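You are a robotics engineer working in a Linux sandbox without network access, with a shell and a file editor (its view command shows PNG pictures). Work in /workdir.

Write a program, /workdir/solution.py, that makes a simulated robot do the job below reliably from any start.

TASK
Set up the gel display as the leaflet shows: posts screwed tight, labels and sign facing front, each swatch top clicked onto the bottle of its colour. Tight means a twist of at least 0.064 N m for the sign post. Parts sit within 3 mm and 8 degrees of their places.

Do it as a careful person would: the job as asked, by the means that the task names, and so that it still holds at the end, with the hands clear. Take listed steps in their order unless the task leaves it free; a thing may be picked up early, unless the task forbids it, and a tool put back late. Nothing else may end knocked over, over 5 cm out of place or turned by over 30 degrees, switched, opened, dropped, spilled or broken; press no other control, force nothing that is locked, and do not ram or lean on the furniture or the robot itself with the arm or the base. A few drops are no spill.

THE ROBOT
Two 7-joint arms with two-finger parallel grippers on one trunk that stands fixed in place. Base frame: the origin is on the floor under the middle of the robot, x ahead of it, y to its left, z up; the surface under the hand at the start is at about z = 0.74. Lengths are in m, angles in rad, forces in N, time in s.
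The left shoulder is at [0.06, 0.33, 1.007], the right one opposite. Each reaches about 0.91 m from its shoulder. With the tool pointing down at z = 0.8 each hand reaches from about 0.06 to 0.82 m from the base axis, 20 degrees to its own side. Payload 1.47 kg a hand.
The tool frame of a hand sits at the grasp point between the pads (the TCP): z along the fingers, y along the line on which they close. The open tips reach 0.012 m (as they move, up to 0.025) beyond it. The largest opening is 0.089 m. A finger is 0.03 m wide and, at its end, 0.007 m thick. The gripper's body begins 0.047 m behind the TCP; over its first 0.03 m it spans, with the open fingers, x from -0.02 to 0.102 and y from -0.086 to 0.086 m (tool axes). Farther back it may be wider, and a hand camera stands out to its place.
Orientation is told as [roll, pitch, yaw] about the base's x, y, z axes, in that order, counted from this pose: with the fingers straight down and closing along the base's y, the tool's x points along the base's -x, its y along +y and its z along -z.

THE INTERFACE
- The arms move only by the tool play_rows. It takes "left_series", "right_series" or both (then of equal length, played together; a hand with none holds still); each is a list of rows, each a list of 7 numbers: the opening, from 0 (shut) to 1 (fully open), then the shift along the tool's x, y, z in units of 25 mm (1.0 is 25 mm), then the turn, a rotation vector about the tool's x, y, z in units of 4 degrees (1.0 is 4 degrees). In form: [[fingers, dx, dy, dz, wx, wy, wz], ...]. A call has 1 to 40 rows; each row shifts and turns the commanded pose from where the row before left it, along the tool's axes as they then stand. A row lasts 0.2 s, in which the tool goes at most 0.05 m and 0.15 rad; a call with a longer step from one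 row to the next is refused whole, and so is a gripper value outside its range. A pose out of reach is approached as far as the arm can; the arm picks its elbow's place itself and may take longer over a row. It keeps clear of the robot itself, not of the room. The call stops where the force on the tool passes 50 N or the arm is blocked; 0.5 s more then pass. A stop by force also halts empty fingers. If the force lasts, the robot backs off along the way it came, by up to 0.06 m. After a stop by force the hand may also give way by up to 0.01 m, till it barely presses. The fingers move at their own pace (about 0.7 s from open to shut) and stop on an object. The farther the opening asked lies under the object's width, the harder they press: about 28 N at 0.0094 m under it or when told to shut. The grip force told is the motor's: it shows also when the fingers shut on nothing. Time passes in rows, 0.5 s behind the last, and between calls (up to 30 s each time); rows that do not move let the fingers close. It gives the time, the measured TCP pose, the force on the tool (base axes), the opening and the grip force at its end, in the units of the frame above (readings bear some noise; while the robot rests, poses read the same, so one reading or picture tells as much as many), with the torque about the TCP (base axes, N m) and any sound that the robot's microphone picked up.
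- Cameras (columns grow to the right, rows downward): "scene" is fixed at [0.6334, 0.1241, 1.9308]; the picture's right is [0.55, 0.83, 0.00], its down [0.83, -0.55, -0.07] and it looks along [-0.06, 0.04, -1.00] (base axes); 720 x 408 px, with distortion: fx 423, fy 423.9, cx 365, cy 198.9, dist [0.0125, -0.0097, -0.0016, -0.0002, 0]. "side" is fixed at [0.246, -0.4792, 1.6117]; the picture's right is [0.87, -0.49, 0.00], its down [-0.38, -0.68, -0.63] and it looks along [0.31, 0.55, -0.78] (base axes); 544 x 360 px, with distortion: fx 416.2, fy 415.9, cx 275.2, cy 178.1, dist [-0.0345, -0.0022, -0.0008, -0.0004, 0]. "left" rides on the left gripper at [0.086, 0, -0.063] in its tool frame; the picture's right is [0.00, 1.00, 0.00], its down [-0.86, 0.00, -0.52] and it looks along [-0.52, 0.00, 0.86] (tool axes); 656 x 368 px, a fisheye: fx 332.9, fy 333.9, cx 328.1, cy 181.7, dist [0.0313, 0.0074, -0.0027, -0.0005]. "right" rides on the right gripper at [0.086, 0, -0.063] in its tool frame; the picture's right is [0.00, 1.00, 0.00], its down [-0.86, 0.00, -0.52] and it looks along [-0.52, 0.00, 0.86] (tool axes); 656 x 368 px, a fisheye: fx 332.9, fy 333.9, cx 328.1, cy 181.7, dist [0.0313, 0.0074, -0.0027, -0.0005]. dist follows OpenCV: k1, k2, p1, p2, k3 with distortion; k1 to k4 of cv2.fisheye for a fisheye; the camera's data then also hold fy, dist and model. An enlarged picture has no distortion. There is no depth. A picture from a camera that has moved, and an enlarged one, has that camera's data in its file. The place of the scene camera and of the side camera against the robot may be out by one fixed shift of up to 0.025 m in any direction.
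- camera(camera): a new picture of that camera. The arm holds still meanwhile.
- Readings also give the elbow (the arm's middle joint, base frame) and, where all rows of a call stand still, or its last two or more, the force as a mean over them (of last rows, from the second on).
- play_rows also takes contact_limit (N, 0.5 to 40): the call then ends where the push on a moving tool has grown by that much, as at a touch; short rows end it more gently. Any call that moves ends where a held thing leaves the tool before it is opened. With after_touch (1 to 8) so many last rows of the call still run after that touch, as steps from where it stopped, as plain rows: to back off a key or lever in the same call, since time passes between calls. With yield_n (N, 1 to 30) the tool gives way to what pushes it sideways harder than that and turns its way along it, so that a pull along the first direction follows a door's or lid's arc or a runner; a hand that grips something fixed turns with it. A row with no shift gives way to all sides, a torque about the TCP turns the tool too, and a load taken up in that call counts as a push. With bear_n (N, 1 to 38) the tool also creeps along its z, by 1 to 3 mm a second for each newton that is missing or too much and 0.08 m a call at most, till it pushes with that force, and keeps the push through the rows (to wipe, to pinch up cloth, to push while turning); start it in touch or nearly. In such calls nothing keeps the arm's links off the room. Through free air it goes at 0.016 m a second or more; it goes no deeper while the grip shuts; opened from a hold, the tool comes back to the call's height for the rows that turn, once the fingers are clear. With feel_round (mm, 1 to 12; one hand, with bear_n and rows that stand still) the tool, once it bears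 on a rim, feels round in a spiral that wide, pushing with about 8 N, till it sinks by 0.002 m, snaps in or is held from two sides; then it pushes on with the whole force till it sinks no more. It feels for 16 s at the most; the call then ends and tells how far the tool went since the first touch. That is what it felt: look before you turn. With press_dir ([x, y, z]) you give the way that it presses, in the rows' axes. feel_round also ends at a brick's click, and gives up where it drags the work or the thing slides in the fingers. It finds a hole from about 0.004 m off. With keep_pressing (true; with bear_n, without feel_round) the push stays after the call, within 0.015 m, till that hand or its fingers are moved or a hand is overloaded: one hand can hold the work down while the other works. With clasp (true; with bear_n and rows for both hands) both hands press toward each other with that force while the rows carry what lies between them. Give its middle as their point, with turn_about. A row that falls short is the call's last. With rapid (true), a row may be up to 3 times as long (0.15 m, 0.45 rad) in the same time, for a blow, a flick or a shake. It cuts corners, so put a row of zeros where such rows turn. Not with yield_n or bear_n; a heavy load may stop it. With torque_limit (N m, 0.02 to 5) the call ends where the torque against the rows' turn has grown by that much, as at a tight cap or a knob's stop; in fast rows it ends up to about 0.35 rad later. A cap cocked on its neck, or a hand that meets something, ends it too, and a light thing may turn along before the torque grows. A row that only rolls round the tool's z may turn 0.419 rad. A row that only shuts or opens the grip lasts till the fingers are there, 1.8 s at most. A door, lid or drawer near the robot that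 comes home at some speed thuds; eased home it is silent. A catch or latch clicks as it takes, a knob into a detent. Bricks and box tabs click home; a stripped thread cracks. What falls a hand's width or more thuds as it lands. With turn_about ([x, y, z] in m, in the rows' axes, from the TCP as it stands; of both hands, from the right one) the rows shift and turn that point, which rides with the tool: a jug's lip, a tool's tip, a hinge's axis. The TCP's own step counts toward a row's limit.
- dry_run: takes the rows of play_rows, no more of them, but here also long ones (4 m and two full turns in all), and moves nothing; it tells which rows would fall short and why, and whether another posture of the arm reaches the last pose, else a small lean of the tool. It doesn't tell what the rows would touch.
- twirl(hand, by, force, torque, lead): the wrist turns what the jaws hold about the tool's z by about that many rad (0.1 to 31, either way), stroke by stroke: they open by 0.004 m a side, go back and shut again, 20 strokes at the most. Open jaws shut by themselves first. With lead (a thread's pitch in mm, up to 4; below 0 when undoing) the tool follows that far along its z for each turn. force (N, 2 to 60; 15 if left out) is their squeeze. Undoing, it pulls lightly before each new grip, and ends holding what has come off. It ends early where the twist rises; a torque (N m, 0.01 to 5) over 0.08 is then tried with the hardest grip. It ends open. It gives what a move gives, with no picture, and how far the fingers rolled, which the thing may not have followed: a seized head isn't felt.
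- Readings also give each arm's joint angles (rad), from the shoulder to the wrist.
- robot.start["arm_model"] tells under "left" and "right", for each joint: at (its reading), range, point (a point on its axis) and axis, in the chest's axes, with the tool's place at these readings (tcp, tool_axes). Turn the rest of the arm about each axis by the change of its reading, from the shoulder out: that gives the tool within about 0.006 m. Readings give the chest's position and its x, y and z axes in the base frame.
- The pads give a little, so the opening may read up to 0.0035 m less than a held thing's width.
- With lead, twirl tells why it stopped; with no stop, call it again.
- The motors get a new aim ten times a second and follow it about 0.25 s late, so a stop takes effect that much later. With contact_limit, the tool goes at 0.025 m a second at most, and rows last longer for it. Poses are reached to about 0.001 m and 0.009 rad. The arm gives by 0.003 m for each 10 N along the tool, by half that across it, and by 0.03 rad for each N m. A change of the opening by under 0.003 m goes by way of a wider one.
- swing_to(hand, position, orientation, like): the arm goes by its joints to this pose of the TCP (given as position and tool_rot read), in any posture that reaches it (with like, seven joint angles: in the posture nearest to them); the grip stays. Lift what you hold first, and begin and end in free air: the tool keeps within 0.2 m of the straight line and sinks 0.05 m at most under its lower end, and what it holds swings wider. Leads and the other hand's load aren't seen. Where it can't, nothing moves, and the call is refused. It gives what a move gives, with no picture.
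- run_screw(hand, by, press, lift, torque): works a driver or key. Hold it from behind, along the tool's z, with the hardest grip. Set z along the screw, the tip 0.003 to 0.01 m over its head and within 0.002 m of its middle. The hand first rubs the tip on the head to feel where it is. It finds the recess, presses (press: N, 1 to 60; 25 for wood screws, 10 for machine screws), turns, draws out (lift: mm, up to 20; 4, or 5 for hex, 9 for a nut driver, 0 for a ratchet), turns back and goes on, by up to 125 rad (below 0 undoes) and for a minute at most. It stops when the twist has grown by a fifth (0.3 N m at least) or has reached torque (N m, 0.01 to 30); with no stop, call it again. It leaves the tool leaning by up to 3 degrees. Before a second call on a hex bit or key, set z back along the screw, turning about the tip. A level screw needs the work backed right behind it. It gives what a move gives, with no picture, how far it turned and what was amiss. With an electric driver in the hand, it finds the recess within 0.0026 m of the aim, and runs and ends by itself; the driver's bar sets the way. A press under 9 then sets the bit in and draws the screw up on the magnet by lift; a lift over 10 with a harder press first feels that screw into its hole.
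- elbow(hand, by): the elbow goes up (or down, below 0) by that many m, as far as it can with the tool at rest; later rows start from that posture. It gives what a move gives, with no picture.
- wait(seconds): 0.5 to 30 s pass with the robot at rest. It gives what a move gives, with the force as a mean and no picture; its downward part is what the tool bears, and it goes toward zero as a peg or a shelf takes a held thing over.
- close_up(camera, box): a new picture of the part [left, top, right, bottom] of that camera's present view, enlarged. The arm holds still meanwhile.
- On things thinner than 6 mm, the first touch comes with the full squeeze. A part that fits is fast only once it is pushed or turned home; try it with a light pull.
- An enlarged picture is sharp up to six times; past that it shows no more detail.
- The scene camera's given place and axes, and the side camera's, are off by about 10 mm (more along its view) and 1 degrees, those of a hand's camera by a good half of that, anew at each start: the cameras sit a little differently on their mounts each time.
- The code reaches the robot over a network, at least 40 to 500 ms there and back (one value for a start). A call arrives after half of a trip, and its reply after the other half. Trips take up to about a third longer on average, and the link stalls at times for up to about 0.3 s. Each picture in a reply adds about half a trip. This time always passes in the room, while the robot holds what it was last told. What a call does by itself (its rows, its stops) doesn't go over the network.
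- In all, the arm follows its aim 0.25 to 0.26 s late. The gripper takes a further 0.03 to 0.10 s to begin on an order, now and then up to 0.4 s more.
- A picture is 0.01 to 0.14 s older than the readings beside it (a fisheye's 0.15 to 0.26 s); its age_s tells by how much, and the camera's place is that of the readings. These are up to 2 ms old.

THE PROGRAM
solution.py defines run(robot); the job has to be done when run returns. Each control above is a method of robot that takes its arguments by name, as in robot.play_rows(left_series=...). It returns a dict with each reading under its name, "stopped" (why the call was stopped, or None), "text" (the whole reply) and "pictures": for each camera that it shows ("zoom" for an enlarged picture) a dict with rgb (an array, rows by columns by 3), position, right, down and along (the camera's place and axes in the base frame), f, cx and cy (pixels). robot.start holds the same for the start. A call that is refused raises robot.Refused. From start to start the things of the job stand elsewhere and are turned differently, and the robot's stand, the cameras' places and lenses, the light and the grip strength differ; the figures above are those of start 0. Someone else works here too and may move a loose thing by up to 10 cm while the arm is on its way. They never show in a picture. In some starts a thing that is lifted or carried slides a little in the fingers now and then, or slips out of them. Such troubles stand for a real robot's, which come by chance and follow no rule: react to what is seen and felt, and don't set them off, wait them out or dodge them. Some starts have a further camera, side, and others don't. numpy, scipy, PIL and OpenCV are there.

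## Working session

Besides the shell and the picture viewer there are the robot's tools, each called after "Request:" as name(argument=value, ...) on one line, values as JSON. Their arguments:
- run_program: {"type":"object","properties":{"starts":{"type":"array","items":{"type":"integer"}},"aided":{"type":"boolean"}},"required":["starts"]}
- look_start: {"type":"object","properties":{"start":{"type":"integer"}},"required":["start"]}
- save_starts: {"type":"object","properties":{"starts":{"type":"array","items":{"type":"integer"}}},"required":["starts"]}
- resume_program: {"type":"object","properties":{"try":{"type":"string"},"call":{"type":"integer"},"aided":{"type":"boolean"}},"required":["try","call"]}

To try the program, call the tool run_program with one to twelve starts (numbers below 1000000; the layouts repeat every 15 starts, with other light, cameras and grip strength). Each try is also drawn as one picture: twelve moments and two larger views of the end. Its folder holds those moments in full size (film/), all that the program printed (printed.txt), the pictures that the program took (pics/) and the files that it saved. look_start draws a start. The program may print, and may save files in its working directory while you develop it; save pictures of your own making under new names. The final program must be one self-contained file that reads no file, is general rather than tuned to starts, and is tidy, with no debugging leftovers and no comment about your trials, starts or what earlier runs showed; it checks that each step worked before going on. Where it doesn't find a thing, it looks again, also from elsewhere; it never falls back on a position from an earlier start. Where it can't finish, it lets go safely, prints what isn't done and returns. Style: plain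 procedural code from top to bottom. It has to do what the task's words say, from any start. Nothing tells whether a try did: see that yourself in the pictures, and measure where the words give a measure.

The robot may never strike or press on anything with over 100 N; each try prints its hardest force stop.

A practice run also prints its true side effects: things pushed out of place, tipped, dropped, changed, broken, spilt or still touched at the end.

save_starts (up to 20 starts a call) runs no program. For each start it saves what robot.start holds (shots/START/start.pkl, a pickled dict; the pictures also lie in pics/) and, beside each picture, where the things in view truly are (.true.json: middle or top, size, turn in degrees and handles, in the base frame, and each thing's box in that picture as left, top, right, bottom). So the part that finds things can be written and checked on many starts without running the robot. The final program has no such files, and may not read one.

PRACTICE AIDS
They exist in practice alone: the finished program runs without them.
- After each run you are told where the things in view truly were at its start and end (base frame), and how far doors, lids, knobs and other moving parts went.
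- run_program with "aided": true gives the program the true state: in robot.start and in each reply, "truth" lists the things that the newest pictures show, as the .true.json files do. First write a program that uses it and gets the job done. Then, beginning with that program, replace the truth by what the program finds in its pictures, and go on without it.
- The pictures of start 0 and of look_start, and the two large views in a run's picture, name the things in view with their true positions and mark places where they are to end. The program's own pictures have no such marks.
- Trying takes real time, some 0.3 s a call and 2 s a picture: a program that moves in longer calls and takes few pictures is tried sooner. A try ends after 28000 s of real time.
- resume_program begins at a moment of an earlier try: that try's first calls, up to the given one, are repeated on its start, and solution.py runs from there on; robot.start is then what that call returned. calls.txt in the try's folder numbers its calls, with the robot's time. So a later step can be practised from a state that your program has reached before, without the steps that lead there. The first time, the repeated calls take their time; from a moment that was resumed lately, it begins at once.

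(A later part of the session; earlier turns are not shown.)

```bash
cd /workdir && cat s3_motion.py
```

```text
# ---------------------------------------------------------------- the robot

HANDS = ('left', 'right')
SIDE = {'left': 1, 'right': -1}
SHOULDER = {hand: np.array([0.06, 0.33 * SIDE[hand], 1.007]) for hand in HANDS}
DOWN = np.diag([-1.0, 1.0, -1.0])
MOUNT = pose((0.086, 0, -0.063), (0, -0.542, 0)) @ pose(turn=(0, 0, np.pi / 2))
FULL_OPENING = 0.0885
FULL_STRETCH = 0.632
FULL_ROLL = 2.7
SLIDE = {'post': 0.036, 'riser': 0.026, 'bottle': 0.024, 'top': 0.011, 'sign': 0.023}    # how far a load may slide and stay held

ARMS = {}     # hand: its pose, opening, camera error and load
PARTS = {}    # name: pose of each thing that stands somewhere


class Setback(Exception):
    """A step did not go as it should."""


def kind_of(name):
    return name.split()[-1]


@functools.cache
def gripper(width):
    """The solids of a hand in its tool frame, for an opening in whole mm; the first two are its camera."""
    half = width / 2
    tip = np.interp(width, (22, 44, 66, 89), (25, 23, 19, 12))
    apex_y, apex_z = np.interp(width, (0, 22, 89), (52, 62, 86)), np.interp(width, (0, 22, 89), (-40, -45, -70))
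    solids = [block(None, (72, 111), (-15, 15), (-102, -56)), block(None, (30, 95), (-15, 15), (-135, -95)),
              solid(None, oblong(25, 52, -45), oblong(38, 52, -152)), rod(None, 46, -300, -152),
              block(None, (-58, -25), (-20, 20), (-122, -78))]
    for s in (-1, 1):
        link = ((half, tip - 43), (half + 18, tip - 38), (apex_y, apex_z), (apex_y - 5, apex_z - 15), (30, -100))
        solids += [block(None, (-15.5, 15.5), (s * half, s * (half + 7)), (tip - 43, tip)),
                   block(None, (-9, 9), (s * half, s * (half + 14)), (tip - 55, tip - 10)),
                   solid(None, np.array([(x, s * y, z) for x in (-9, 9) for y, z in link]) * MM)]
    return solids


WRIST, FOREARM = [rod(None, 47, -65, 65)], [rod(None, 43, 0, 250)]


def pointing(origin, way):
    """A pose whose z points along a way that is not upright."""
    return pose(origin, unit(np.cross(UP, way)) * np.arccos(unit(way)[2]))


def hand_solids(hand, T, width, load=None):
    """The solids of a hand at the pose T, with its wrist, its forearm and its load."""
    way = outward(hand, T[:3, 3], T[:3, 2])[0]
    wrist = T[:3, 3] - 0.247 * T[:3, 2] - 0.076 * way
    solids = (placed(gripper(int(round(width / MM))), T) + placed(WRIST, pointing(wrist, np.cross(T[:3, 2], way)))
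              + placed(FOREARM, pointing(wrist, SHOULDER[hand] + 0.15 * UP - wrist)))
    return solids + placed(SHAPES[kind_of(load['name'])]['solids'], T @ load['pose']) if load else solids


def solids_of(name):
    return placed(SHAPES[kind_of(name)]['solids'], PARTS[name])


def box_of(name, T=None):
    """The corners of the box round a thing, where it is or at another pose."""
    corners = np.vstack([body['corners'] for body in SHAPES[kind_of(name)]['solids']])
    return apply(PARTS[name] if T is None else T, list(itertools.product(*zip(corners.min(0), corners.max(0)))))


def surroundings(*but):
    """The solids of all that stands on the table, but for the named things."""
    return [body for name in PARTS if name not in but for body in solids_of(name)]


def obstacles(hand, *but):
    other = ARMS[other_hand(hand)]
    return surroundings(*but) + hand_solids(other_hand(hand), other['pose'], other['width'], other['load'])


def other_hand(hand):
    return HANDS[hand == 'left']


def lowest(solids):
    return min(body['corners'][:, 2].min() for body in solids)


def outward(hand, position, axis):
    """The way across the tool's axis that leads from the shoulder, and how far the arm is stretched."""
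    wrist = position - 0.247 * axis - SHOULDER[hand]
    across = wrist - (wrist @ axis) * axis
    return unit(across), np.hypot(norm(across) - 0.076, wrist @ axis)


def roll_of(hand, T):
    """The last joint's angle, as the turn of the tool's x away from the outward way."""
    way = outward(hand, T[:3, 3], T[:3, 2])[0]
    return np.arctan2(-way @ T[:3, 1], way @ T[:3, 0])


def tool_pose(hand, position, axis, roll):
    axis = unit(np.array(axis, float))
    way = outward(hand, np.array(position, float), axis)[0]
    T = pose(position)
    T[:3, :3] = np.c_[way, np.cross(axis, way), axis]
    return T @ pose(turn=(0, 0, roll))


def reachable(hand, T):
    wrist = T[:3, 3] - 0.247 * T[:3, 2]
    return (outward(hand, T[:3, 3], T[:3, 2])[1] < FULL_STRETCH and abs(roll_of(hand, T)) < FULL_ROLL
            and wrist[0] > 0.18 and norm((wrist - SHOULDER[hand])[:2]) > 0.24 and abs(wrist[1]) < 0.72)


def note(reply):
    for hand in HANDS:
        T = pose(reply[hand + '_position'])
        T[:3, :3] = Rotation.from_euler('xyz', reply[hand + '_tool_rot']).as_matrix() @ DOWN
        ARMS[hand].update(pose=T @ ARMS[hand]['drift'], width=reply[hand + '_width'], joints=reply[hand + '_joint angles'])
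    return reply


def rows_between(A, B, step, turn=0.13):
    """Rows of play_rows, without the opening, that lead straight from one pose to another."""
    spin, shift = turn_of(inv(A) @ B), B[:3, 3] - A[:3, 3]
    count = max(1, int(np.ceil(max(norm(shift) / step, norm(spin) / turn))))
    return [np.r_[shift @ (A @ pose(turn=spin * k / count))[:3, :3] / 0.025, spin / np.radians(4)] / count
            for k in range(count)]


def still(count):
    return [np.zeros(6)] * count


def play(robot, hand, rows, **options):
    rows = [[ARMS[hand]['opening'], *map(float, row)] for row in rows]
    for first in range(0, len(rows), 40):
        reply = note(robot.play_rows(**{hand + '_series': rows[first:first + 40]}, **options))
        if reply['stopped']:
            break
    return reply


def move(robot, hand, rows):
    """Plays rows through free air."""
    reply = play(robot, hand, rows + still(2))
    if reply['stopped']:
        raise Setback(f"the {hand} hand was stopped: {reply['stopped']}")
    return reply


def line(robot, hand, goal, step=0.015):
    return move(robot, hand, rows_between(ARMS[hand]['pose'], goal, step, 0.07))


def open_to(robot, hand, width):
    ARMS[hand]['opening'] = float(min(1.0, width / FULL_OPENING))
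    return play(robot, hand, still(3))


def leg(hand, A, B):
    """Poses from A to B that stay within reach and don't wind up the last joint."""
    ends = [np.r_[T[:3, 3], T[:3, 2], roll_of(hand, T)] for T in (A, B)]
    change = ends[1] - ends[0]
    sweep = abs(change[6]) + norm(change[3:6]) + 3 * norm(change[:2])
    poses = []
    for k in np.linspace(0, 1, 2 + int(max(norm(change[:3]) / 0.03, sweep / 0.13))):
        position, axis, roll = np.split(ends[0] + k * change, (3, 6))
        while outward(hand, position, unit(axis))[1] > FULL_STRETCH + 0.003:
            position = position + 0.003 * unit((SHOULDER[hand] - position) * (1, 1, 0))
        poses.append(tool_pose(hand, position, axis, roll[0]))
    return poses


def route(hand, goal):
    """The lowest way up, across and down to the goal on which hand and load keep clear."""
    arm = ARMS[hand]
    start, around = arm['pose'], obstacles(hand)

    def clear(poses, margin, floor):
        for T in poses:
            solids = hand_solids(hand, T, arm['width'], arm['load'])
            if lowest(solids) < floor or gap(solids, around, margin) < margin:
                return False
        return True

    slack = min(2 * MM, gap(hand_solids(hand, start, arm['width'], arm['load']), around) - MM)
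    far = norm((goal - start)[:2, 3]) > 0.03
    floor, slide = TABLE_Z + (0.085 if far else 0.01), SLIDE[kind_of(arm['load']['name'])] if far and arm['load'] else 0
    for height in np.arange(max(start[2, 3], goal[2, 3]), 1.25, 0.02):
        up, down = (shifted(T, UP * (height - T[2, 3])) for T in (start, goal))
        rise, cross, sink = leg(hand, start, up), leg(hand, up, down), leg(hand, down, goal)
        slid = [shifted(T, -slide * UP) for T in cross if slide]
        if (clear(cross, 0.015, floor) and clear(slid, 2 * MM, TABLE_Z)
                and clear(rise[1:], slack, TABLE_Z) and clear(sink[:-1], 2 * MM, TABLE_Z)):
            return rise, cross, sink
    raise Setback(f'no free way for the {hand} hand')


def posture_for(hand, T):
    """Joint angles near those that reach a pose with the elbow up and the wrist unwound."""
    way = T[:3, 3] - 0.247 * T[:3, 2] - SHOULDER[hand]
    return np.array([-SIDE[hand] * np.arctan2(way[1], way[0]), -0.4, 0, 2.1, 0, 1.4, -SIDE[hand] * roll_of(hand, T)])


def astray(hand):
    """How far the elbow has wandered sideways, told by the last joint."""
    return abs(ARMS[hand]['joints'][6] - posture_for(hand, ARMS[hand]['pose'])[6])


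def travel(robot, hand, goal):
    """Takes the hand to a pose in free air, over whatever stands between."""
    if astray(hand) > 0.35:
        note(robot.elbow(hand=hand, by=0.3))
    rows, here = [], ARMS[hand]['pose']
    for poses, step in zip(route(hand, goal), (0.02, 0.04, 0.02)):
        for T in poses:
            if norm(T - here).max() > 1e-6:
                rows += rows_between(here, T, 0.012 if apart(T, goal)[0] < 0.02 else step, 0.145)
                here = T
        rows += still(1 if rows else 0)
    move(robot, hand, rows)
    shift, turn = apart(ARMS[hand]['pose'], goal)
    if shift > 0.012 or turn > 0.08:
        raise Setback(f'the {hand} hand did not get to its place')


def swing(robot, hand, goal):
    """Takes the empty hand to a pose by its joints."""
    angles = Rotation.from_matrix(goal[:3, :3] @ DOWN).as_euler('xyz')
    note(robot.swing_to(hand=hand, position=goal[:3, 3].tolist(), orientation=angles.tolist(),
                        like=posture_for(hand, goal).tolist()))


def rest_pose(hand):
    return tool_pose(hand, (0.23, 0.56 * SIDE[hand], 1.02), -UP, 0.0)


def twisted(hand):
    return abs(ARMS[hand]['joints'][2]) > 0.8


def rest(robot, hand):
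    """Takes the hand out of the way of the work and of the scene camera."""
    if apart(ARMS[hand]['pose'], rest_pose(hand))[0] > 0.02:
        travel(robot, hand, rest_pose(hand))
    if twisted(hand):
        swing(robot, hand, rest_pose(hand))


# ---------------------------------------------------------------- taking pictures


def raw_pixels(lens, points):
    """Where points, given in a camera's frame, lie in its plain picture."""
    K = np.array([[lens['f'], 0, lens['cx']], [0, lens.get('fy', lens['f']), lens['cy']], [0, 0, 1.0]])
    points = np.maximum(points, (-9, -9, 0.005))[:, None]
    model = cv2.fisheye if lens.get('model') == 'fisheye' else cv2
    return model.projectPoints(points, np.zeros(3), np.zeros(3), K, np.array(lens.get('dist', np.zeros(5)), float))[0][:, 0]


def close_up(robot, camera, box):
    picture = robot.close_up(camera=camera, box=[int(v) for v in box])['pictures']['zoom']
    return {'rgb': picture['rgb'].astype(np.float32) / 255, 'f': picture['f'], 'screens': [],
            'centre': np.array([picture['cx'], picture['cy']]), 'given': camera_pose(picture)}


def look(robot, hand, points, border=0.01):
    """An enlarged picture of these points by a hand's camera, from where the hand is."""
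    arm, lens = ARMS[hand], robot.start['pictures'][hand]
    seen = apply(inv(arm['pose'] @ MOUNT @ arm['error']), points)
    uv, size = raw_pixels(lens, seen), np.array(lens['rgb'].shape[1::-1])
    half = np.maximum(np.ptp(uv, axis=0) / 2 + border * lens['f'] / norm(seen).min(), 55)
    half = np.minimum(half, (0.36 * size[0], size[1] / 2))
    middle = np.clip((uv.min(0) + uv.max(0)) / 2, half, size - half)
    view = close_up(robot, hand, np.r_[middle - half, middle + half])
    tool = view['given'] @ inv(MOUNT)
    arm.update(pose=tool, drift=arm['drift'] @ inv(arm['pose']) @ tool)
    view['pose'] = view['given'] @ arm['error']
    other = ARMS[other_hand(hand)]
    view['screens'] = hand_solids(hand, arm['pose'], arm['width'])[2:] + hand_solids(other_hand(hand), other['pose'], other['width'])
    view['grey'] = arm['grey']
    return view


def viewpoint(hand, points, distance, slant, bearing=None, roll=None, but=()):
    """A tool pose from which the hand's camera sees the points.

    It wants the camera at this distance and slant from the upright, and where given at this
    bearing from the points and with this roll of the last joint, and settles for the nearest.
    """
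    arm, target = ARMS[hand], (points.min(0) + points.max(0)) / 2
    away = unit((target - SHOULDER[hand]) * (1, 1, 0))
    rolls = np.linspace(-2.6, 2.6, 21)
    options = list(itertools.product((0, 0.25, 0.5, 0.75), rolls))
    turns = np.array([tool_pose(hand, target, np.sin(tilt) * away - np.cos(tilt) * UP, r) for tilt, r in options])
    tilts, rolled = np.array(options).T
    own_cost = 2 * tilts + (0.12 * abs(rolled - roll_of(hand, arm['pose'])) if roll is None else 1.5 * abs(rolled - roll))
    candidates = []
    for b, more, far in itertools.product(np.arange(24) * np.pi / 12, (0, 0.25), (1, 1.4)):
        b += bearing or 0
        ray = np.array([np.sin(slant + more) * np.cos(b), np.sin(slant + more) * np.sin(b), np.cos(slant + more)])
        eye = target + far * distance * ray
        seen = -ray @ (turns @ MOUNT)[:, :3, :3]
        cost = own_cost + 2 * np.arccos(seen[:, 2]) + 3 * more + 2 * (far - 1)
        cost += 0 if bearing is None else 2 * abs(wrap(b - bearing))
        fits = (abs(seen[:, 0]) < 0.7 * seen[:, 2]) & (abs(seen[:, 1]) < 0.4 * seen[:, 2])
        candidates += [(cost[k], k, eye) for k in np.flatnonzero(fits)]
    around, screens, best = obstacles(hand), surroundings(*but), (0, None)
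    for _, k, eye in sorted(candidates, key=lambda c: c[0]):
        T = shifted(turns[k], eye - (turns[k] @ MOUNT)[:3, 3])
        if not reachable(hand, T):
            continue
        solids = hand_solids(hand, T, arm['width'])
        if lowest(solids) < TABLE_Z + 0.04 or gap(solids, around) < 0.02:
            continue
        seen = apply(inv(T @ MOUNT), points)
        framed = (abs(seen[:, :2]) < seen[:, 2:] * (1.1, 0.56)).all(1)
        share = np.mean(framed & ~hidden(eye, points, solids[2:] + screens, -MM))
        if share > 0.85:
            return T
        if share > best[0] + 0.05:
            best = (share, T)
    if best[1] is None:
        raise Setback(f'no place to look from for the {hand} hand')
    return best[1]
```

```bash
cd /workdir && cat s4_find.py
```

```text
# ---------------------------------------------------------------- finding the parts

BACK_ROW = ('red', 'orange', 'yellow', 'green')
FRONT_ROW = ('teal', 'blue', 'purple', 'pink')
POSTS = ('first post', 'second post')
STEPS = (*POSTS, 'riser', *(f'{colour} {kind}' for row in (BACK_ROW, FRONT_ROW) for kind in ('bottle', 'top')
                            for colour in row), 'sign')
THINGS = ('leaflet', 'plinth', 'riser', 'holder', 'sign', *POSTS,
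          *(f'{colour} {kind}' for kind in ('bottle', 'top') for colour in BACK_ROW + FRONT_ROW))
TABLE_MIDDLE = np.array([0.66, 0.08, TABLE_Z])
LOOKOUTS = ((0.42, 0.12), (0.42, 0.45), (0.75, 0.45), (0.72, 0.12), (0.75, -0.25), (0.42, -0.25))

# The share of its edges that a part shows at the least where it is truly found.
SURE = {'plinth': 0.65, 'riser': 0.72, 'sign': 0.7, 'post': 0.65, 'bottle': 0.6, 'top': 0.65}

SCENE = {'error': np.eye(4), 'tied': False}    # what takes the scene camera's given pose to its true one
FITTED = []                                    # the parts that are in their places
TIGHT = []                                     # the posts that are screwed tight
RULED_OUT = []                                 # names and places of sightings that a nearer look didn't bear out


def colour_of(name):
    paint = SHAPES[kind_of(name)]['solids'][0]['paint']
    return name.split()[0] if kind_of(name) in ('bottle', 'top') else paint


def table_grey(view):
    """The colour of the table in a picture that shows much of it."""
    rgb = chart([view], TABLE_MIDDLE, 0.4, 0.01)
    rgb = rgb[0]['rgb'][rgb[1]]
    return np.median(rgb[np.ptp(rgb, axis=1) < 0.2 * rgb.max(1)], 0)


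def support(position, but):
    """The height of what lies under a place."""
    heights = [TABLE_Z]
    for name in {'holder', 'plinth', 'riser'}.intersection(PARTS) - {but}:
        body = solids_of(name)[0]
        top = body['corners'][:, 2].max()
        if (body['planes'] @ (*position[:2], top - 2 * MM, 1)).max() < 0:
            heights.append(top)
    return max(heights)


def postures(name, position, lying=False):
    """The poses in which a thing may stand at a place, or a small part may lie there."""
    kind = kind_of(name)
    z = TABLE_Z if kind in ('leaflet', 'holder', 'plinth') else support(position, name)
    if lying:
        leans, sides, step = {'bottle': ([90], 4, 15), 'top': ([92, 113], 4, 20), 'post': ([90], 1, 4)}[kind]
        laid = [resting(kind, pose(turn=(lean, 0, 0)) @ spun(side * np.pi / 2))
                for lean in np.radians(leans) for side in range(sides)]
        poses = [standing(0, 0, np.radians(yaw), z) @ T for T in laid for yaw in range(0, 360, step)]
    else:
        yaws = {'leaflet': range(-111, -68, 3), 'bottle': range(-135, -45, 15), 'top': (0, 90), 'post': (0,),
                'sign': range(0, 360, 4)}.get(kind, range(0, 180, 4))
        poses = [standing(0, 0, np.radians(yaw), z) for yaw in yaws]
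    return [shifted(T, (position - middle_of(kind, T)) * (1, 1, 0)) for T in poses]


def lookalikes(name):
    """The solids of the known things that could be taken for this one, or hide it."""
    alike = [other for other in PARTS if other != name and
             (other in ('leaflet', 'sign') or colour_of(other) == colour_of(name))]
    return [body for other in alike for body in solids_of(other)]


def sightings(views, name):
    """The places on the table that show most of a thing's paint."""
    cell, radius = 3 * MM, SHAPES[kind_of(name)]['solids'][0]['radius']
    flat, known = chart(views, TABLE_MIDDLE + 0.02 * UP, 0.66, cell)
    table = np.uint8(known & painted(flat['rgb'] / flat['grey'], 'grey'))
    _, regions, sizes, _ = cv2.connectedComponentsWithStats(cv2.morphologyEx(table, cv2.MORPH_OPEN, np.ones((7, 7))))
    table = np.pad(np.uint8(regions == np.argmax(np.r_[0, sizes[1:, cv2.CC_STAT_AREA]])), 40)
    table = cv2.morphologyEx(table, cv2.MORPH_CLOSE, np.ones((61, 61)))[40:-40, 40:-40]
    amount = np.uint8(known & slender(painted(flat['rgb'] / flat['grey'], colour_of(name)), kind_of(name), cell))
    for screen in lookalikes(name) + flat['screens']:
        fill(amount, flat, screen['corners'], 0)
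    _, patches, sizes, _ = cv2.connectedComponentsWithStats(amount)
    amount[sizes[patches, cv2.CC_STAT_AREA] * cell ** 2 > (4 * radius) ** 2] = 0
    amount = cv2.GaussianBlur(np.float32(amount & table), (0, 0), min(radius / 2.5, 0.04) / cell)
    v, u = np.indices(amount.shape) - len(amount) // 2
    places = TABLE_MIDDLE + np.stack([u, -v, 0 * u], -1) * cell
    amount[(places[..., 0] < 0.2) | (places[..., 0] > 1.1) | (places[..., 1] < -0.52) | (places[..., 1] > 0.66)] = 0
    found = []
    while len(found) < 5 and amount.max() > 0.01:
        found.append(places[np.unravel_index(amount.argmax(), amount.shape)])
        amount[norm(places - found[-1]) < max(radius, 0.03)] = 0
    return found


def outline_at(views, name, place, reach, lying=False):
    """How a thing best fits its paints near a place: its pose, the area that this explains, and its share."""
    kind, screens = kind_of(name), lookalikes(name)
    if lying:
        screens += [body for other in PARTS if other != name and kind_of(other) in SMALL for body in solids_of(other)]
    for within in (reach, 0.025):
        T, area, share = match(views, kind, colour_of(name), postures(name, place, lying), within, screens)
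        place = middle_of(kind, T)
    return T, area, share


def search(views, name):
    """Looks for a thing all over the table. Gives its pose, or None."""
    kind, places = kind_of(name), sightings(views, name)
    reach = max(0.6 * SHAPES[kind]['solids'][0]['radius'], 0.03)
    found = [outline_at(views, name, place, reach) for place in places]
    if kind not in SMALL:
        for k, (T, area, _) in enumerate(found):
            T, share = max((refine(kind, views, turned, 0.01, 0.05, 0.015, surroundings(name))
                            for turned in ((T, T @ HALF_TURN) if kind == 'plinth' else (T,))), key=lambda fit: fit[1])
            found[k] = T, area * share ** 3, share
    elif not any(share > 0.3 for _, _, share in found):
        found += [outline_at(views, name, place, reach, True) for place in places]
    ruled_out = [place for other, place in RULED_OUT if other == name]
    found = [(area, T) for T, area, share in found if share > (0.1 if kind in SMALL else 0.5)
             and all(norm(place - T[:3, 3]) > 0.01 for place in ruled_out)]
    return max(found, key=lambda fit: fit[0])[1] if found else None


def overview(robot):
    """The scene camera's picture of the table, with both hands out of the way."""
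    for hand in HANDS:
        rest(robot, hand)
    size = np.array(robot.start['pictures']['scene']['rgb'].shape[1::-1])
    tiles = [close_up(robot, 'scene', np.r_[size * corner, size * corner + size * 0.53])
             for corner in itertools.product((0, 0.47), repeat=2)]
    view = chart([dict(tile, pose=tile['given']) for tile in tiles], TABLE_MIDDLE, 0.72, 1.3 * MM)[0]
    view.update(given=view['pose'], pose=SCENE['error'] @ view['pose'])
    view['grey'] = table_grey(view)
    return view


def find_all(view, names):
    for name in names:
        PARTS.pop(name, None)
    for name in names:
        T = search([view], name)
        if T is not None:
            PARTS[name] = T


def tie_scene(view, seen_at):
    """Corrects the scene camera's place, so that the plinth which it saw lies where the hands found it."""
    middle = pose(PARTS['plinth'][:3, 3])
    seen_at = min((seen_at, seen_at @ HALF_TURN), key=lambda T: apart(T, PARTS['plinth'])[1])
    rough = PARTS['plinth'] @ inv(seen_at) @ view['pose'] @ inv(view['given'])

    def error(p):
        return middle @ pose(p[:3], p[3:]) @ inv(middle) @ rough

    p, _ = align(SHAPES['plinth'], [view], lambda p, _: inv(error(p) @ view['given']) @ PARTS['plinth'],
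                 (0.01, 0.01, 0.02, 0.005, 0.005, 0.01), 0.008, surroundings('plinth'))
    SCENE['error'] = error(p)
    view['pose'] = SCENE['error'] @ view['given']


def relocate(name, T):
    """Notes a thing's new pose; what is fitted to the plinth goes with it."""
    if name == 'plinth':
        for fitted in FITTED:
            PARTS[fitted] = T @ inv(PARTS['plinth']) @ PARTS[fitted]
    PARTS[name] = T


def nearer_hand(robot, position):
    """Chooses the hand for a place, and takes the other out of its way."""
    hand = HANDS[int(position[1] < 0)]
    rest(robot, other_hand(hand))
    if twisted(hand):
        rest(robot, hand)
    return hand


def look_at(robot, hand, name, distance, slant, border=0.01, **wishes):
    travel(robot, hand, viewpoint(hand, box_of(name), distance, slant, but=[name], **wishes))
    return look(robot, hand, box_of(name), border)


def calibrate(robot, hand):
    """Finds how the hand's camera sits on its mount, and the plinth's pose, from five sides."""
    rest(robot, other_hand(hand))
    views = [look_at(robot, hand, 'plinth', distance, slant, 0.02, roll=roll) for roll, distance, slant in
             ((-2.2, 0.25, 0.55), (-1.1, 0.32, 0.85), (0, 0.25, 0.3), (1.1, 0.22, 0.85), (2.2, 0.3, 0.55))]

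    def fit(T):
        return T, *align(SHAPES['plinth'], views,
                         lambda p, view: inv(view['pose'] @ pose(p[:3], p[3:6])) @ T @ standing(*p[6:], 0),
                         (0.006, 0.006, 0.012, 0.012, 0.012, 0.012, 0.02, 0.02, 0.1), 0.02, surroundings('plinth'))

    T, p, share = max(map(fit, (PARTS['plinth'], PARTS['plinth'] @ HALF_TURN)), key=lambda found: found[2])
    if share < 0.8:
        raise Setback(f'the {hand} camera could not be set on the plinth')
    ARMS[hand]['error'] = ARMS[hand]['error'] @ pose(p[:3], p[3:6])
    ARMS[hand]['grey'] = np.median([table_grey(view) for view in views], 0)
    relocate('plinth', T @ standing(*p[6:], 0))


def sight_plinth(robot, hand):
    """Measures the plinth anew after it was touched."""
    view = look_at(robot, hand, 'plinth', 0.3, 0.5, 0.02)
    T, share = refine('plinth', [view], PARTS['plinth'], 5 * MM, 0.03, 0.01, surroundings('plinth'))
    if share < SURE['plinth']:
        raise Setback('the plinth has moved')
    relocate('plinth', T)


def seek(robot, names, last_seen):
    """Looks with the hands for what the scene camera didn't find: where it was last, then all over the table."""
    spots = [last_seen[name][:3, 3] for name in names if name in last_seen and name not in PARTS]
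    for spot in spots + [np.array((x, y, TABLE_Z)) for x, y in LOOKOUTS]:
        missing = [name for name in names if name not in PARTS]
        if not missing:
            return
        hand = nearer_hand(robot, spot)
        square = oblong(130, 130, 0) + (*spot[:2], TABLE_Z)
        travel(robot, hand, viewpoint(hand, square, 0.4, 0.35, but=PARTS))
        view = look(robot, hand, square, 0.15)
        find_all(dict(view, grey=table_grey(view)), missing)


def get_bearings(robot):
    """Finds all things, and brings the three cameras to agree."""
    scene = overview(robot)
    find_all(scene, ('leaflet', 'plinth'))
    seek(robot, ['plinth'], {})
    if 'plinth' not in PARTS:
        raise Setback('the plinth was not seen')
    seen_at = PARTS['plinth']
    view = look_at(robot, 'left', 'plinth', 0.36, 0.4, 0.06)
    find_all(dict(view, grey=table_grey(view)), ['plinth'])
    if 'plinth' not in PARTS:
        raise Setback('the plinth was not seen from near by')
    tie_scene(scene, seen_at)
    find_all(scene, THINGS)
    seen_at = PARTS['plinth']
    for hand in HANDS:
        calibrate(robot, hand)
    tie_scene(scene, seen_at)
    find_all(scene, [name for name in THINGS if name != 'plinth'])
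    SCENE['tied'] = True
    seek(robot, STEPS, {})


def label_side(views, T, screens):
    """A bottle's pose turned so that its front is the face on which writing shows, or None."""
    patch = np.array([[(x, -15.4, z) for x in np.linspace(-8.5, 8.5, 35)] for z in np.linspace(15, 30, 31)]) * MM
    best = (0.05, None)
    for view, quarter in itertools.product(views, range(4)):
        turned, eye = T @ spun(quarter * np.pi / 2), view['pose'][:3, 3]
        points = apply(turned, patch)
        facing = unit(points.mean((0, 1)) - eye) @ turned[:3, 1]
        if facing > 0.25 and hidden(eye, points.reshape(-1, 3), screens + view['screens']).mean() < 0.2:
            rgb = sample(cv2.GaussianBlur(view['rgb'], (0, 0), 1), project(view, points)) / view['grey']
            light = rgb.mean(2)
            writing = np.mean(abs(light - cv2.GaussianBlur(light, (0, 0), 3))) / light.mean()
            if writing > best[0] and np.mean(np.ptp(rgb, axis=2) < 0.25 * rgb.max(2)) > 0.7:
                best = (writing, turned)
    return best[1]


def nail_side(views, T, screens):
    """A top's pose turned so that its nail fits the pictures, or None where that is in doubt."""
    fits = [refine('top', views, T @ spun(turn), MM, 0.3, 2 * MM, screens) for turn in np.arange(10) * np.pi / 5]
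    best, share = max(fits, key=lambda fit: fit[1])
    rival = max(other for turned, other in fits if apart(turned, best)[1] > 0.3)
    return best if share > rival + 0.035 else None


def lying_side(kind, views, T, screens):
    """A lying part's pose, rolled or turned end for end so that it fits the pictures."""
    sides = {'bottle': 4, 'top': 8}.get(kind)
    turns = [T @ spun(2 * np.pi * k / sides) for k in range(sides)] if sides else [T, HALF_TURN @ T]
    fits = [refine(kind, views, shifted(resting(kind, turned), foot_of(kind, T)), 3 * MM, 0.2, 6 * MM, screens)
            for turned in turns]
    return max(fits, key=lambda fit: fit[1])[0]


def first_sight(view, name):
    """A part's rough pose in a picture of the place where it was seen, or None where its paint doesn't show."""
    kind, T = kind_of(name), PARTS[name]
    if kind in SMALL:
        fits = [outline_at([view], name, middle_of(kind, T), 0.025, lying) for lying in (False, True)]
    else:
        fits = [match([view], kind, colour_of(name), [T], 0.025, lookalikes(name))]
    T, area, _ = max(fits, key=lambda fit: fit[1])
    return T if area > 0 else None


def levels(T, eye):
    """The poses, on the table and on the holder, that look like this one from an eye."""
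    ray = T[:3, 3] + 0.03 * UP - eye
    return [shifted(T, ray * (z - T[2, 3]) / ray[2]) for z in (TABLE_Z, TABLE_Z + 0.01)]


def inspect(robot, hand, name):
    """Measures a loose part from near by, from as many sides as it takes."""
    kind, screens, seen_at = kind_of(name), surroundings(name), PARTS[name][:3, 3]
    distance, slant = {'bottle': (0.17, 0.7), 'top': (0.16, 0.85), 'post': (0.26, 0.9)}.get(kind, (0.27, 0.7))
    front = yaw_of(PARTS[name]) - np.pi / 2 if kind in ('bottle', 'sign') else -2.2 * SIDE[hand]
    views = []
    for turn in (-0.5, 0.5, 0, 1) if kind == 'sign' else np.arange(4) * np.pi / 2 * SIDE[hand]:
        view = look_at(robot, hand, name, distance, 0.35 if lies(PARTS[name]) else slant,
                       0.01 if views else 0.025, bearing=front + turn)
        T = PARTS[name] if views else first_sight(view, name)
        if T is None:
            break
        spin = 0.2 if lies(T) or kind == 'bottle' else 0 if kind in SMALL else 0.03
        starts = [T]
        if kind in ('post', 'sign') and not lies(T):
            away = unit((T - view['pose'])[:3, 3] * (1, 1, 0))
            starts += levels(T, views[0]['pose'][:3, 3]) if views else [shifted(T, k * away) for k in (-7 * MM, 7 * MM)]
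        T, share = max((refine(kind, views + [view], start, 3 * MM, spin, 4 * MM, screens) for start in starts),
                       key=lambda fit: fit[1])
        if share < (0.4 if kind == 'top' else SURE[kind]):
            continue
        views.append(view)
        PARTS[name] = T
        if kind == 'bottle' and not lies(T):
            T = label_side(views, T, screens)
        elif len(views) < 2 and kind != 'riser':
            continue
        elif lies(T):
            T = lying_side(kind, views, T, screens)
        elif kind == 'top':
            T = nail_side(views, T, screens)
        if T is not None:
            PARTS[name] = refine(kind, views, T, MM, spin, 1.5 * MM, screens)[0]
            return
    if len(views) < 2:
        RULED_OUT.append((name, seen_at))
        raise Setback(f'the {name} is not where it was seen')
    raise Setback(f'the front of the {name} was not made out')


# ---------------------------------------------------------------- checking the display


def base_of(name):
    """The part that carries this one."""
    colour = colour_of(name)
    return f'{colour} bottle' if kind_of(name) == 'top' else 'riser' if colour in BACK_ROW else 'plinth'


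def goal_of(name):
    """A part's place on the display, as the leaflet shows it."""
    kind, colour, P = kind_of(name), colour_of(name), PARTS['plinth']
    if kind == 'top':
        x, y, z = apply(PARTS[base_of(name)], (0, 0, 0.062))
        return standing(x, y, yaw_of(P), z)
    if colour in BACK_ROW:
        x, y = apply(PARTS['riser'], (SLOTS_X[BACK_ROW.index(colour)] * MM, 0, 0))[:2]
        return standing(x, y, yaw_of(P), TABLE_Z + 0.056)
    if kind == 'bottle':
        return P @ pose(np.array([SLOTS_X[FRONT_ROW.index(colour)], FRONT_Y, 14]) * MM)
    if kind == 'post':
        return P @ pose(np.array([*STUDS[POSTS.index(name)], 22 if name in TIGHT else 25]) * MM)
    return P @ pose(np.array((0, BACK_Y, 22) if kind == 'riser' else (0, STUDS[0][1], 172)) * MM)


def goals_of(name):
    """A part's place, in each of the turns that look alike."""
    count = {'post': 8, 'riser': 2}.get(kind_of(name), 1)
    return [goal_of(name) @ spun(2 * np.pi * k / count) for k in range(count)]


def off_goal(name, T):
    """How far a pose is from a part's place: sideways, in height and in angle."""
    off = (T - goal_of(name))[:3, 3]
    turned = lean_of(T) if kind_of(name) == 'post' else min(apart(T, goal)[1] for goal in goals_of(name))
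    return norm(off[:2]), off[2], turned


def at_place(name):
    """Whether a part stands at its place, however well."""
    return name in PARTS and norm((PARTS[name] - goal_of(name))[:3, 3]) < 0.011 and not lies(PARTS[name])


def sits_well(name, turn=0.12):
    aside, high, turned = off_goal(name, PARTS[name])
    return aside < 4 * MM and high < 3 * MM and turned < turn


def see_at_place(robot, hand, name, views, least):
    """Looks for a part at its place: in these pictures, then in a new one from the front. Tells whether it is there."""
    kind = kind_of(name)
    spin = {'post': 0, 'bottle': 0.05, 'top': 0.05}.get(kind, 0.01)
    PARTS[name] = goal_of(name)
    for again in (True, False):
        for height in (0, 5 * MM):
            T, share = refine(kind, views, shifted(goal_of(name), height * UP), 1.5 * MM, spin, 4 * MM,
                              surroundings(name), 1.5 * MM if len(views) > 1 and kind != 'post' else 0)
            if share > least:
                PARTS[name] = T
                return True
        if again:
            views = [look_at(robot, hand, name, 0.22, 0.7, bearing=yaw_of(PARTS['plinth']) - np.pi / 2)]
    del PARTS[name]
    return False


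def audit(robot):
    """Looks over the display from the front, and strikes off what doesn't sit well. Gives the parts that stand on it."""
    front = yaw_of(PARTS['plinth']) - np.pi / 2
    hand = nearer_hand(robot, apply(PARTS['plinth'], (0, -0.3, 0)))
    coming = [name for name in STEPS if name not in FITTED][:1]
    box = np.vstack([box_of('plinth'), *(box_of(name, goal_of(name)) for name in FITTED + coming)])
    views = []
    for turn in (-0.5, 0.5):
        travel(robot, hand, viewpoint(hand, box, 0.36, 0.85, front + turn, but=PARTS))
        views.append(look(robot, hand, box))
    T, share = refine('plinth', views, PARTS['plinth'], 5 * MM, 0.03, 0.01, surroundings('plinth'))
    if share < SURE['plinth']:
        raise Setback('the plinth has moved')
    relocate('plinth', T)
    there = []
    for name in sorted(FITTED + coming, key=STEPS.index):
        last_seen = PARTS.get(name)
        if base_of(name) in ('plinth', *there) and see_at_place(robot, hand, name, views, 0.75):
            there.append(name)
        elif last_seen is not None:
            PARTS[name] = last_seen
    FITTED[:] = [name for name in FITTED if name in there and (name in TIGHT or sits_well(name))]
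    TIGHT[:] = [name for name in TIGHT if name in FITTED]
    return there


def survey(robot):
    """Finds anew the plinth, what stands on it and what is still loose."""
    scene, last_seen = overview(robot), dict(PARTS)
    T, share = refine('plinth', [scene], PARTS['plinth'], 0.01, 0.1, 0.03, surroundings('plinth'))
    if share < SURE['plinth']:
        T = search([scene], 'plinth')
    if T is None:
        raise Setback('the plinth was not seen')
    relocate('plinth', T)
    there = audit(robot)
    loose = [name for name in STEPS if name not in there]
    find_all(scene, loose)
    seek(robot, loose, last_seen)
    if not all(name in PARTS for name in loose):
        RULED_OUT.clear()
        find_all(scene, [name for name in loose if name not in PARTS])
```

```bash
cd /workdir && sed -n 1,330p s5_job.py
```

```text
# ---------------------------------------------------------------- choosing grips

FINGER_TIP = 0.025
FINGER_HALF = 0.0155
WIDTH = {'bottle': 0.018, 'top': 0.024, 'post': 0.014}
FACETS = {'bottle': 16, 'top': 12, 'post': 24}


def grip(width, spare, low, spin, tilt, skew=0.0, shift=9 * MM, at=(0, 0)):
    """A way to hold a part: the tool's pose in the part's frame, with the openings before and after.

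    The pads reach down to the height low. The tool is spun about the part's upright axis, tilted
    about the line on which it closes, and skewed across it; a skewed part comes round to the pads.
    """
    corner = -np.clip(tilt / 0.4, -1, 1) * shift
    pinch = standing(*at, spin, low + (FINGER_HALF - abs(corner)) * np.sin(abs(tilt))) @ pose(turn=(0, np.pi, 0))
    tool = pose(turn=(0, tilt, 0)) @ pose((-corner, 0, -FINGER_TIP))
    middle = pose((0, 0, -0.012))
    return {'pose': pinch @ middle @ pose(turn=(skew, 0, 0)) @ inv(middle) @ tool, 'held': inv(pinch @ tool), 'width': width,
            'opening': width + spare, 'tilt': abs(tilt), 'cost': abs(tilt) + 1.5 * abs(skew) + 3 * np.sqrt(norm(at))}


@functools.cache
def grips(kind):
    """The ways to hold a part that stands."""
    tilts, halves = np.radians([0, 10, -10, 20, -20, 30, -30, 40, -40, 50, -50]), (0, np.pi)
    if kind == 'sign':
        return [grip(0.014, 0.025 + 0.06 * abs(skew), 0.028, spin, tilt, skew)
                for spin, tilt, skew in itertools.product(halves, tilts[:5], np.radians(np.arange(-40, 41, 5)))]
    if kind == 'riser':
        by_sides = [grip(0.048, 0.018 + 0.05 * abs(skew), 0.012, spin, tilt, skew, 0, (x, 0))
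                    for spin, tilt, skew, x in itertools.product(halves, tilts, np.radians([0, 8, -8]),
                                                                 (0, 0.035, -0.035, 0.07, -0.07, 0.105, -0.105))
                    if abs(tilt) > 0.4 or not x]
        by_pockets = [grip(0.031, 0.013, 0.0355, spin + np.pi / 2, side * tilt, 0, FINGER_HALF - 3 * MM, (x, 0))
                      for spin, side, tilt, x in itertools.product(halves, (1, -1), np.radians(np.arange(30, 61, 5)),
                                                                   (0, 0.062, -0.062))]
        return by_sides + by_pockets
    low = {'bottle': 0.045, 'top': 0.002, 'post': 0.108}[kind]
    spins = (np.arange(FACETS[kind]) + 0.5) * 2 * np.pi / FACETS[kind]    # held by its flats, a part doesn't turn in the pads
    centred = [grip(WIDTH[kind], 0.016, low, spin, tilt) for spin, tilt in itertools.product(spins, tilts)]
    by_edge = [grip(WIDTH[kind], 0.012, low, spin, 0, at=side * np.array((np.cos(spin), np.sin(spin))))
               for spin, side in itertools.product(spins, (0.0105, -0.0105))]
    return centred + by_edge


def lying_grips(name, slants, rolls=(0,)):
    """Ways to hold a small part that lies, with the tool slanting toward its head and rolled round it (degrees)."""
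    kind, T = kind_of(name), PARTS[name]
    height = {'bottle': 0.015, 'top': 0.012, 'post': 0.007}[kind]
    axis = standing(*T[:2, 3], np.arctan2(T[1, 2], T[0, 2]), foot_of(kind, T)[2] + height)
    ways = []
    for slant, roll, turn in itertools.product(np.radians(slants), np.radians(rolls), (0, np.pi)):
        by_body = kind == 'bottle' and slant < 0
        along, width = (0.018, 0.03) if by_body else ({'bottle': 0.0585, 'top': 0.0075, 'post': 0.11}[kind], WIDTH[kind])
        depth = (height - 2.5 * MM - (width / 2 + 0.014) * abs(np.sin(roll))) / np.cos(roll)
        if depth < 4 * MM or by_body and roll:
            continue
        edge = np.copysign(FINGER_HALF, slant)
        corner = axis @ pose(turn=(roll, 0, 0)) @ pose((along + edge * (2 * np.cos(slant) - 1), 0, -depth))
        tool = corner @ pose(turn=(0, np.pi + slant, 0)) @ pose((edge, 0, -FINGER_TIP)) @ spun(turn)
        ways.append({'pose': inv(T) @ tool, 'held': inv(tool) @ T, 'width': width, 'opening': width + 0.014,
                     'cost': abs(slant - np.radians(slants[0])) + 2 * abs(roll)})
    return ways


def standoff(name, T):
    """The pose, back along the tool, at which the fingers are just clear of a part that they would hold at T."""
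    if kind_of(name) not in SMALL:
        return T @ pose((0, 0, -0.05))
    corners = apply(inv(T), box_of(name, np.eye(4)))
    return T @ pose((0, 0, min(corners[:, 2].min() - FINGER_TIP, -0.02) - 0.008))


def room(hand, name, way, T, around):
    """How much room the open hand has round a part at the pose T; below zero where it can't take it there."""
    tool, back = T @ way['pose'], T @ standoff(name, way['pose'])
    if tool[2, 2] > -0.3 or not all(reachable(hand, P) for P in (tool, back, shifted(tool, 0.025 * UP))):
        return -1.0
    least = 0.012
    for P in (tool, shifted(tool, (back - tool)[:3, 3] / 2), back):
        solids = hand_solids(hand, P, way['opening'])
        least = min(gap(solids, around, least), least if lowest(solids) > TABLE_Z + 2 * MM else -1.0)
        if least < 0:
            break
    return least


def usable(hand, name, ways, T, *but):
    """Those of the grips that fit round a part at the pose T, each with a cost, the cheapest first."""
    around = [body for body in obstacles(hand, name, *but) if norm(body['middle'] - T[:3, 3]) < body['radius'] + 0.5]
    found = []
    for way in ways:
        clear = room(hand, name, way, T, around)
        if clear > 3 * MM:
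            roll = abs(roll_of(hand, T @ way['pose']))
            blind = hidden((T @ way['pose'] @ MOUNT)[:3, 3], (box_of(name, T) + T[:3, 3]) / 2 + 0.01 * UP, around, 2 * MM).mean()
            found.append((way['cost'] + 50 * (0.012 - clear) + max(0, roll - 2.2) + 0.02 * roll + 0.3 * blind, way))
    return sorted(found, key=lambda pair: pair[0])


def settled(way):
    """A grip as it is once the part has come round to the pads."""
    return dict(way, pose=inv(way['held']))


def free_places(hand, name, posture, keep_clear=()):
    """Poses on the open table where a part can wait in a posture, those handy for this hand first."""
    around = surroundings(name) + list(keep_clear)
    spots = sorted(itertools.product(np.arange(0.34, 0.66, 0.03), np.arange(-0.38, 0.48, 0.03)),
                   key=lambda spot: norm(np.subtract(spot, (0.42, 0.28 * SIDE[hand]))))
    for (x, y), yaw in itertools.product(spots, np.arange(12) * np.pi / 6):
        T = standing(x, y, yaw) @ posture
        corners = box_of(name, T)
        if (corners[:, 0].min() > 0.3 and -0.42 < corners[:, 1].min() and corners[:, 1].max() < 0.53
                and gap(placed(SHAPES[kind_of(name)]['solids'], T), around, 0.045) >= 0.045):
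            yield T


def way_station(hand, name, ways, posture, onward=(), keep_clear=()):
    """One of these grips and a free place to which it takes a part, where one of the onward grips fits; or None."""
    for T in itertools.islice(free_places(hand, name, posture, keep_clear), 240 if ways else 0):
        if not onward or all(usable(hand, name, onward, swivelled(T, angle)) for angle in (-0.2, 0.2)):
            for way in ways[:12]:
                if usable(hand, name, [settled(way)], T):
                    return way, T, False


def plan_lying(hand, name, keep_clear):
    """A grip and a free place to stand a lying part up, or else to lay it where that can be done."""
    kind, T = kind_of(name), PARTS[name]
    slanted = lying_grips(name, (45, 35, 55))
    others = lying_grips(name, (0, 15, -15, 30, -30, 45, -45), (0, 10, -10, 20, -20))
    upturned = resting(kind, pose(turn=unit(np.cross(T[:3, 2], UP)) * np.pi / 2) @ T)
    if kind == 'top':    # it is let go leaning, a little over the table, and rights itself
        upturned = shifted(upturned, 6 * MM * UP)
    for ways, posture, onward in ((slanted, upturned, ()), (others, resting(kind, T), slanted)):
        found = way_station(hand, name, [way for _, way in usable(hand, name, ways, T)], posture, onward, keep_clear)
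        if found:
            return found


def plan(hand, name, goals, keep_clear=()):
    """A grip that takes a part to one of its goals or, failing that, to a place from which another grip does.

    Gives the grip, the pose to which it takes the part, and whether that is a goal; or None.
    """
    kind = kind_of(name)
    if lies(PARTS[name]):
        return plan_lying(hand, name, keep_clear)
    steepest = {'post': 0.8, 'sign': 0.4}.get(kind, 0.2)
    here = usable(hand, name, grips(kind), PARTS[name])
    direct = [(cost + more, way, goal) for cost, way in [pair for pair in here if pair[1]['tilt'] < steepest][:40]
              for goal in goals for more, _ in usable(hand, name, [settled(way)], goal)]
    if direct:
        return *min(direct, key=lambda option: option[0])[1:], True
    upright = [way for way in grips(kind) if way['cost'] == 0]
    onward = [way for goal in goals[:2] for _, way in usable(hand, name, upright, goal)[:8]]
    if onward or not goals:
        return way_station(hand, name, [way for _, way in here], np.eye(4), onward, keep_clear)


def choose(robot, hand, name, goals, keep_clear=()):
    """Plans with this hand or else with the other. Gives the hand and its plan, or None."""
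    for hand in (hand, other_hand(hand)):
        rest(robot, other_hand(hand))
        found = plan(hand, name, goals, keep_clear)
        if found:
            return hand, *found


def grip_in_place(robot, name):
    """A hand and an upright grip for a part that stands at its place."""
    upright = [way for way in grips(kind_of(name)) if way['cost'] < 0.2]
    for hand in sorted(HANDS, key=lambda hand: apart(ARMS[hand]['pose'], PARTS[name])[0]):
        rest(robot, other_hand(hand))
        ways = usable(hand, name, [way for way in upright if kind_of(name) != 'post' or not way['tilt']], PARTS[name])
        if ways:
            return hand, ways[0][1]
    raise Setback(f'no grip was found for the {name} at its place')


# ---------------------------------------------------------------- picking and placing

HELD = 0.63    # the share of its edges that a part shows at the least where it truly lies in the hand


def close_on(robot, hand, name, way):
    """Comes up to a part, looks once more, and shuts the fingers on it."""
    kind, arm = kind_of(name), ARMS[hand]
    back = standoff(name, way['pose'])
    open_to(robot, hand, way['opening'])
    travel(robot, hand, PARTS[name] @ back)
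    view = look(robot, hand, near(box_of(name), arm['pose'][:3, 3]))
    spin = 0.2 if lies(PARTS[name]) else {'post': 0, 'bottle': 0, 'top': 0.05}.get(kind, 0.01)
    T, share = refine(kind, [view], PARTS[name], 1.5 * MM, spin, 3 * MM, surroundings(name))
    if share < SURE[kind] or apart(T, PARTS[name])[0] > 5 * MM:
        raise Setback(f'the {name} has moved')
    if kind == 'top' and not lies(T):    # this look and the earlier ones tell its turn equally well
        T = swivelled(T, wrap(yaw_of(PARTS[name]) - yaw_of(T)) / 2)
    relocate(name, T)
    rows = rows_between(arm['pose'], T @ back, 0.005) + rows_between(T @ back, T @ way['pose'], 0.005)
    stopped = play(robot, hand, rows + still(2), contact_limit=5)['stopped']
    if stopped or apart(arm['pose'], T @ way['pose'])[0] > 5 * MM:
        line(robot, hand, T @ back)
        raise Setback(f'the {hand} hand met something at the {name}')
    open_to(robot, hand, 0)


def near(points, centre, reach=0.09):
    """The points, each drawn in to within reach of the centre."""
    return centre + (points - centre) * np.minimum(1, reach / norm((points - centre)[:, :2]))[:, None] ** (1, 1, 0)


def take_hold(robot, hand, name, way):
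    arm = ARMS[hand]
    close_on(robot, hand, name, way)
    short = (inv(arm['pose']) @ PARTS.pop(name) @ way['pose'])[:3, 3]
    arm['load'] = {'name': name, 'pose': shifted(way['held'], short * (1, 0, 1)), 'way': settled(way)}


def pick_up(robot, hand, name, way):
    take_hold(robot, hand, name, way)
    line(robot, hand, shifted(ARMS[hand]['pose'], 0.025 * UP), 0.005)
    open_to(robot, hand, 0)
    check_hold(hand)
    if kind_of(name) not in SMALL:
        measure_load(robot, hand, [hand])


def check_hold(hand):
    arm = ARMS[hand]
    if abs(arm['width'] - arm['load']['way']['width']) > 5 * MM:
        raise Setback(f"the {arm['load']['name']} is not rightly in the {hand} hand")


def carried(hand):
    """The pose of what a hand holds."""
    return ARMS[hand]['pose'] @ ARMS[hand]['load']['pose']


def tool_for(hand, T):
    """The tool's pose that brings what it holds to the pose T."""
    return T @ inv(ARMS[hand]['load']['pose'])


def fit_load(robot, hand, eyes, border=0.01):
    """Finds how a part lies in the hand, by these hands' cameras. Gives that pose, its share of edges and the pictures."""
    arm, load = ARMS[hand], ARMS[hand]['load']
    kind, box = kind_of(load['name']), box_of(load['name'], carried(hand))
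    views = [look(robot, eye, near(box, arm['pose'][:3, 3]) if eye == hand else box, border) for eye in eyes]
    pads, down = pose((0, 0, 0.015)), unit(-UP @ arm['pose'][:3, :3] * (1, 0, 1))
    spread = (3 * MM, 0.3 * MM, 2 * MM if len(eyes) > 1 or kind == 'riser' else 1e-6, 0.004, 0.03)
    best = (None, 0.0)
    for swung, slid in itertools.product((0, 0.12, -0.12, 0.25, -0.25), (*np.arange(0, SLIDE[kind] + 0.005, 0.008), -0.008)):
        def held(p):
            shift = (slid + p[0]) * down + (0, p[1], 0) + p[2] * np.cross((0, 1, 0), down)
            return pads @ pose(shift, (p[3], swung + p[4], 0)) @ inv(pads) @ load['pose']

        p, share = align(SHAPES[kind], views, lambda p, view: inv(view['pose']) @ arm['pose'] @ held(p),
                         spread, 6 * MM, surroundings())
        if best[0] is None or share > best[1] + 0.05:
            best = held(p), share
        if share > 0.83:
            break
    return *best, views


def measure_load(robot, hand, eyes, border=0.01):
    """Checks that the part is still held, and notes where it has slid to. Gives the pictures."""
    load = ARMS[hand]['load']
    check_hold(hand)
    held, share, views = fit_load(robot, hand, eyes, border)
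    if share < HELD:
        raise Setback(f"the {load['name']} has slid in the {hand} hand")
    shift, turn = apart(held, load['pose'])
    if len(eyes) > 1 or shift > 2.2 * MM or turn > 0.07:
        load['pose'] = held
    return views


def lower(robot, hand, goal, force=3.0):
    """Brings the load over its goal and down till it touches."""
    above = shifted(goal, UP * (carried(hand) - goal)[2, 3])
    line(robot, hand, tool_for(hand, above))
    rows = rows_between(ARMS[hand]['pose'], tool_for(hand, shifted(goal, -0.03 * UP)), 2 * MM)
    return play(robot, hand, rows + still(1), contact_limit=force)


def press(robot, hand, force, **options):
    """Pushes the load straight down."""
    way = (-UP @ ARMS[hand]['pose'][:3, :3]).tolist()
    return play(robot, hand, still(6), bear_n=force, press_dir=way, **options)


def raise_load(robot, hand, by):
    """Lifts the load gently. Tells whether it came free."""
    rows = rows_between(ARMS[hand]['pose'], shifted(ARMS[hand]['pose'], by * UP), 3 * MM)
    return not play(robot, hand, rows + still(2), contact_limit=6)['stopped']


def let_go(robot, hand):
    """Opens the fingers and draws them back."""
    arm, load = ARMS[hand], ARMS[hand]['load']
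    PARTS[load['name']] = carried(hand)
    arm['load'] = None
    open_to(robot, hand, load['way']['opening'])
    line(robot, hand, PARTS[load['name']] @ standoff(load['name'], inv(load['pose'])), 0.008)


def set_down(robot, hand, T, margin=0.005):
    """Puts the load on the table, feeling its way down."""
    load = ARMS[hand]['load']
    travel(robot, hand, tool_for(hand, shifted(T, (SLIDE[kind_of(load['name'])] + margin) * UP)))
    held, share, _ = fit_load(robot, hand, [hand])
    if share > HELD:
        load['pose'] = held if apart(held, load['pose'])[0] > 2.2 * MM else load['pose']
    lower(robot, hand, T, 2.0)
    open_to(robot, hand, ARMS[hand]['width'] + 4 * MM)
    let_go(robot, hand)
    if not lies(T):
        PARTS[load['name']] = standing(*PARTS[load['name']][:2, 3], yaw_of(T))


def move_aside(robot, name, keep_clear):
    hand = nearer_hand(robot, PARTS[name][:3, 3])
    inspect(robot, hand, name)
    found = choose(robot, hand, name, [], keep_clear)
```

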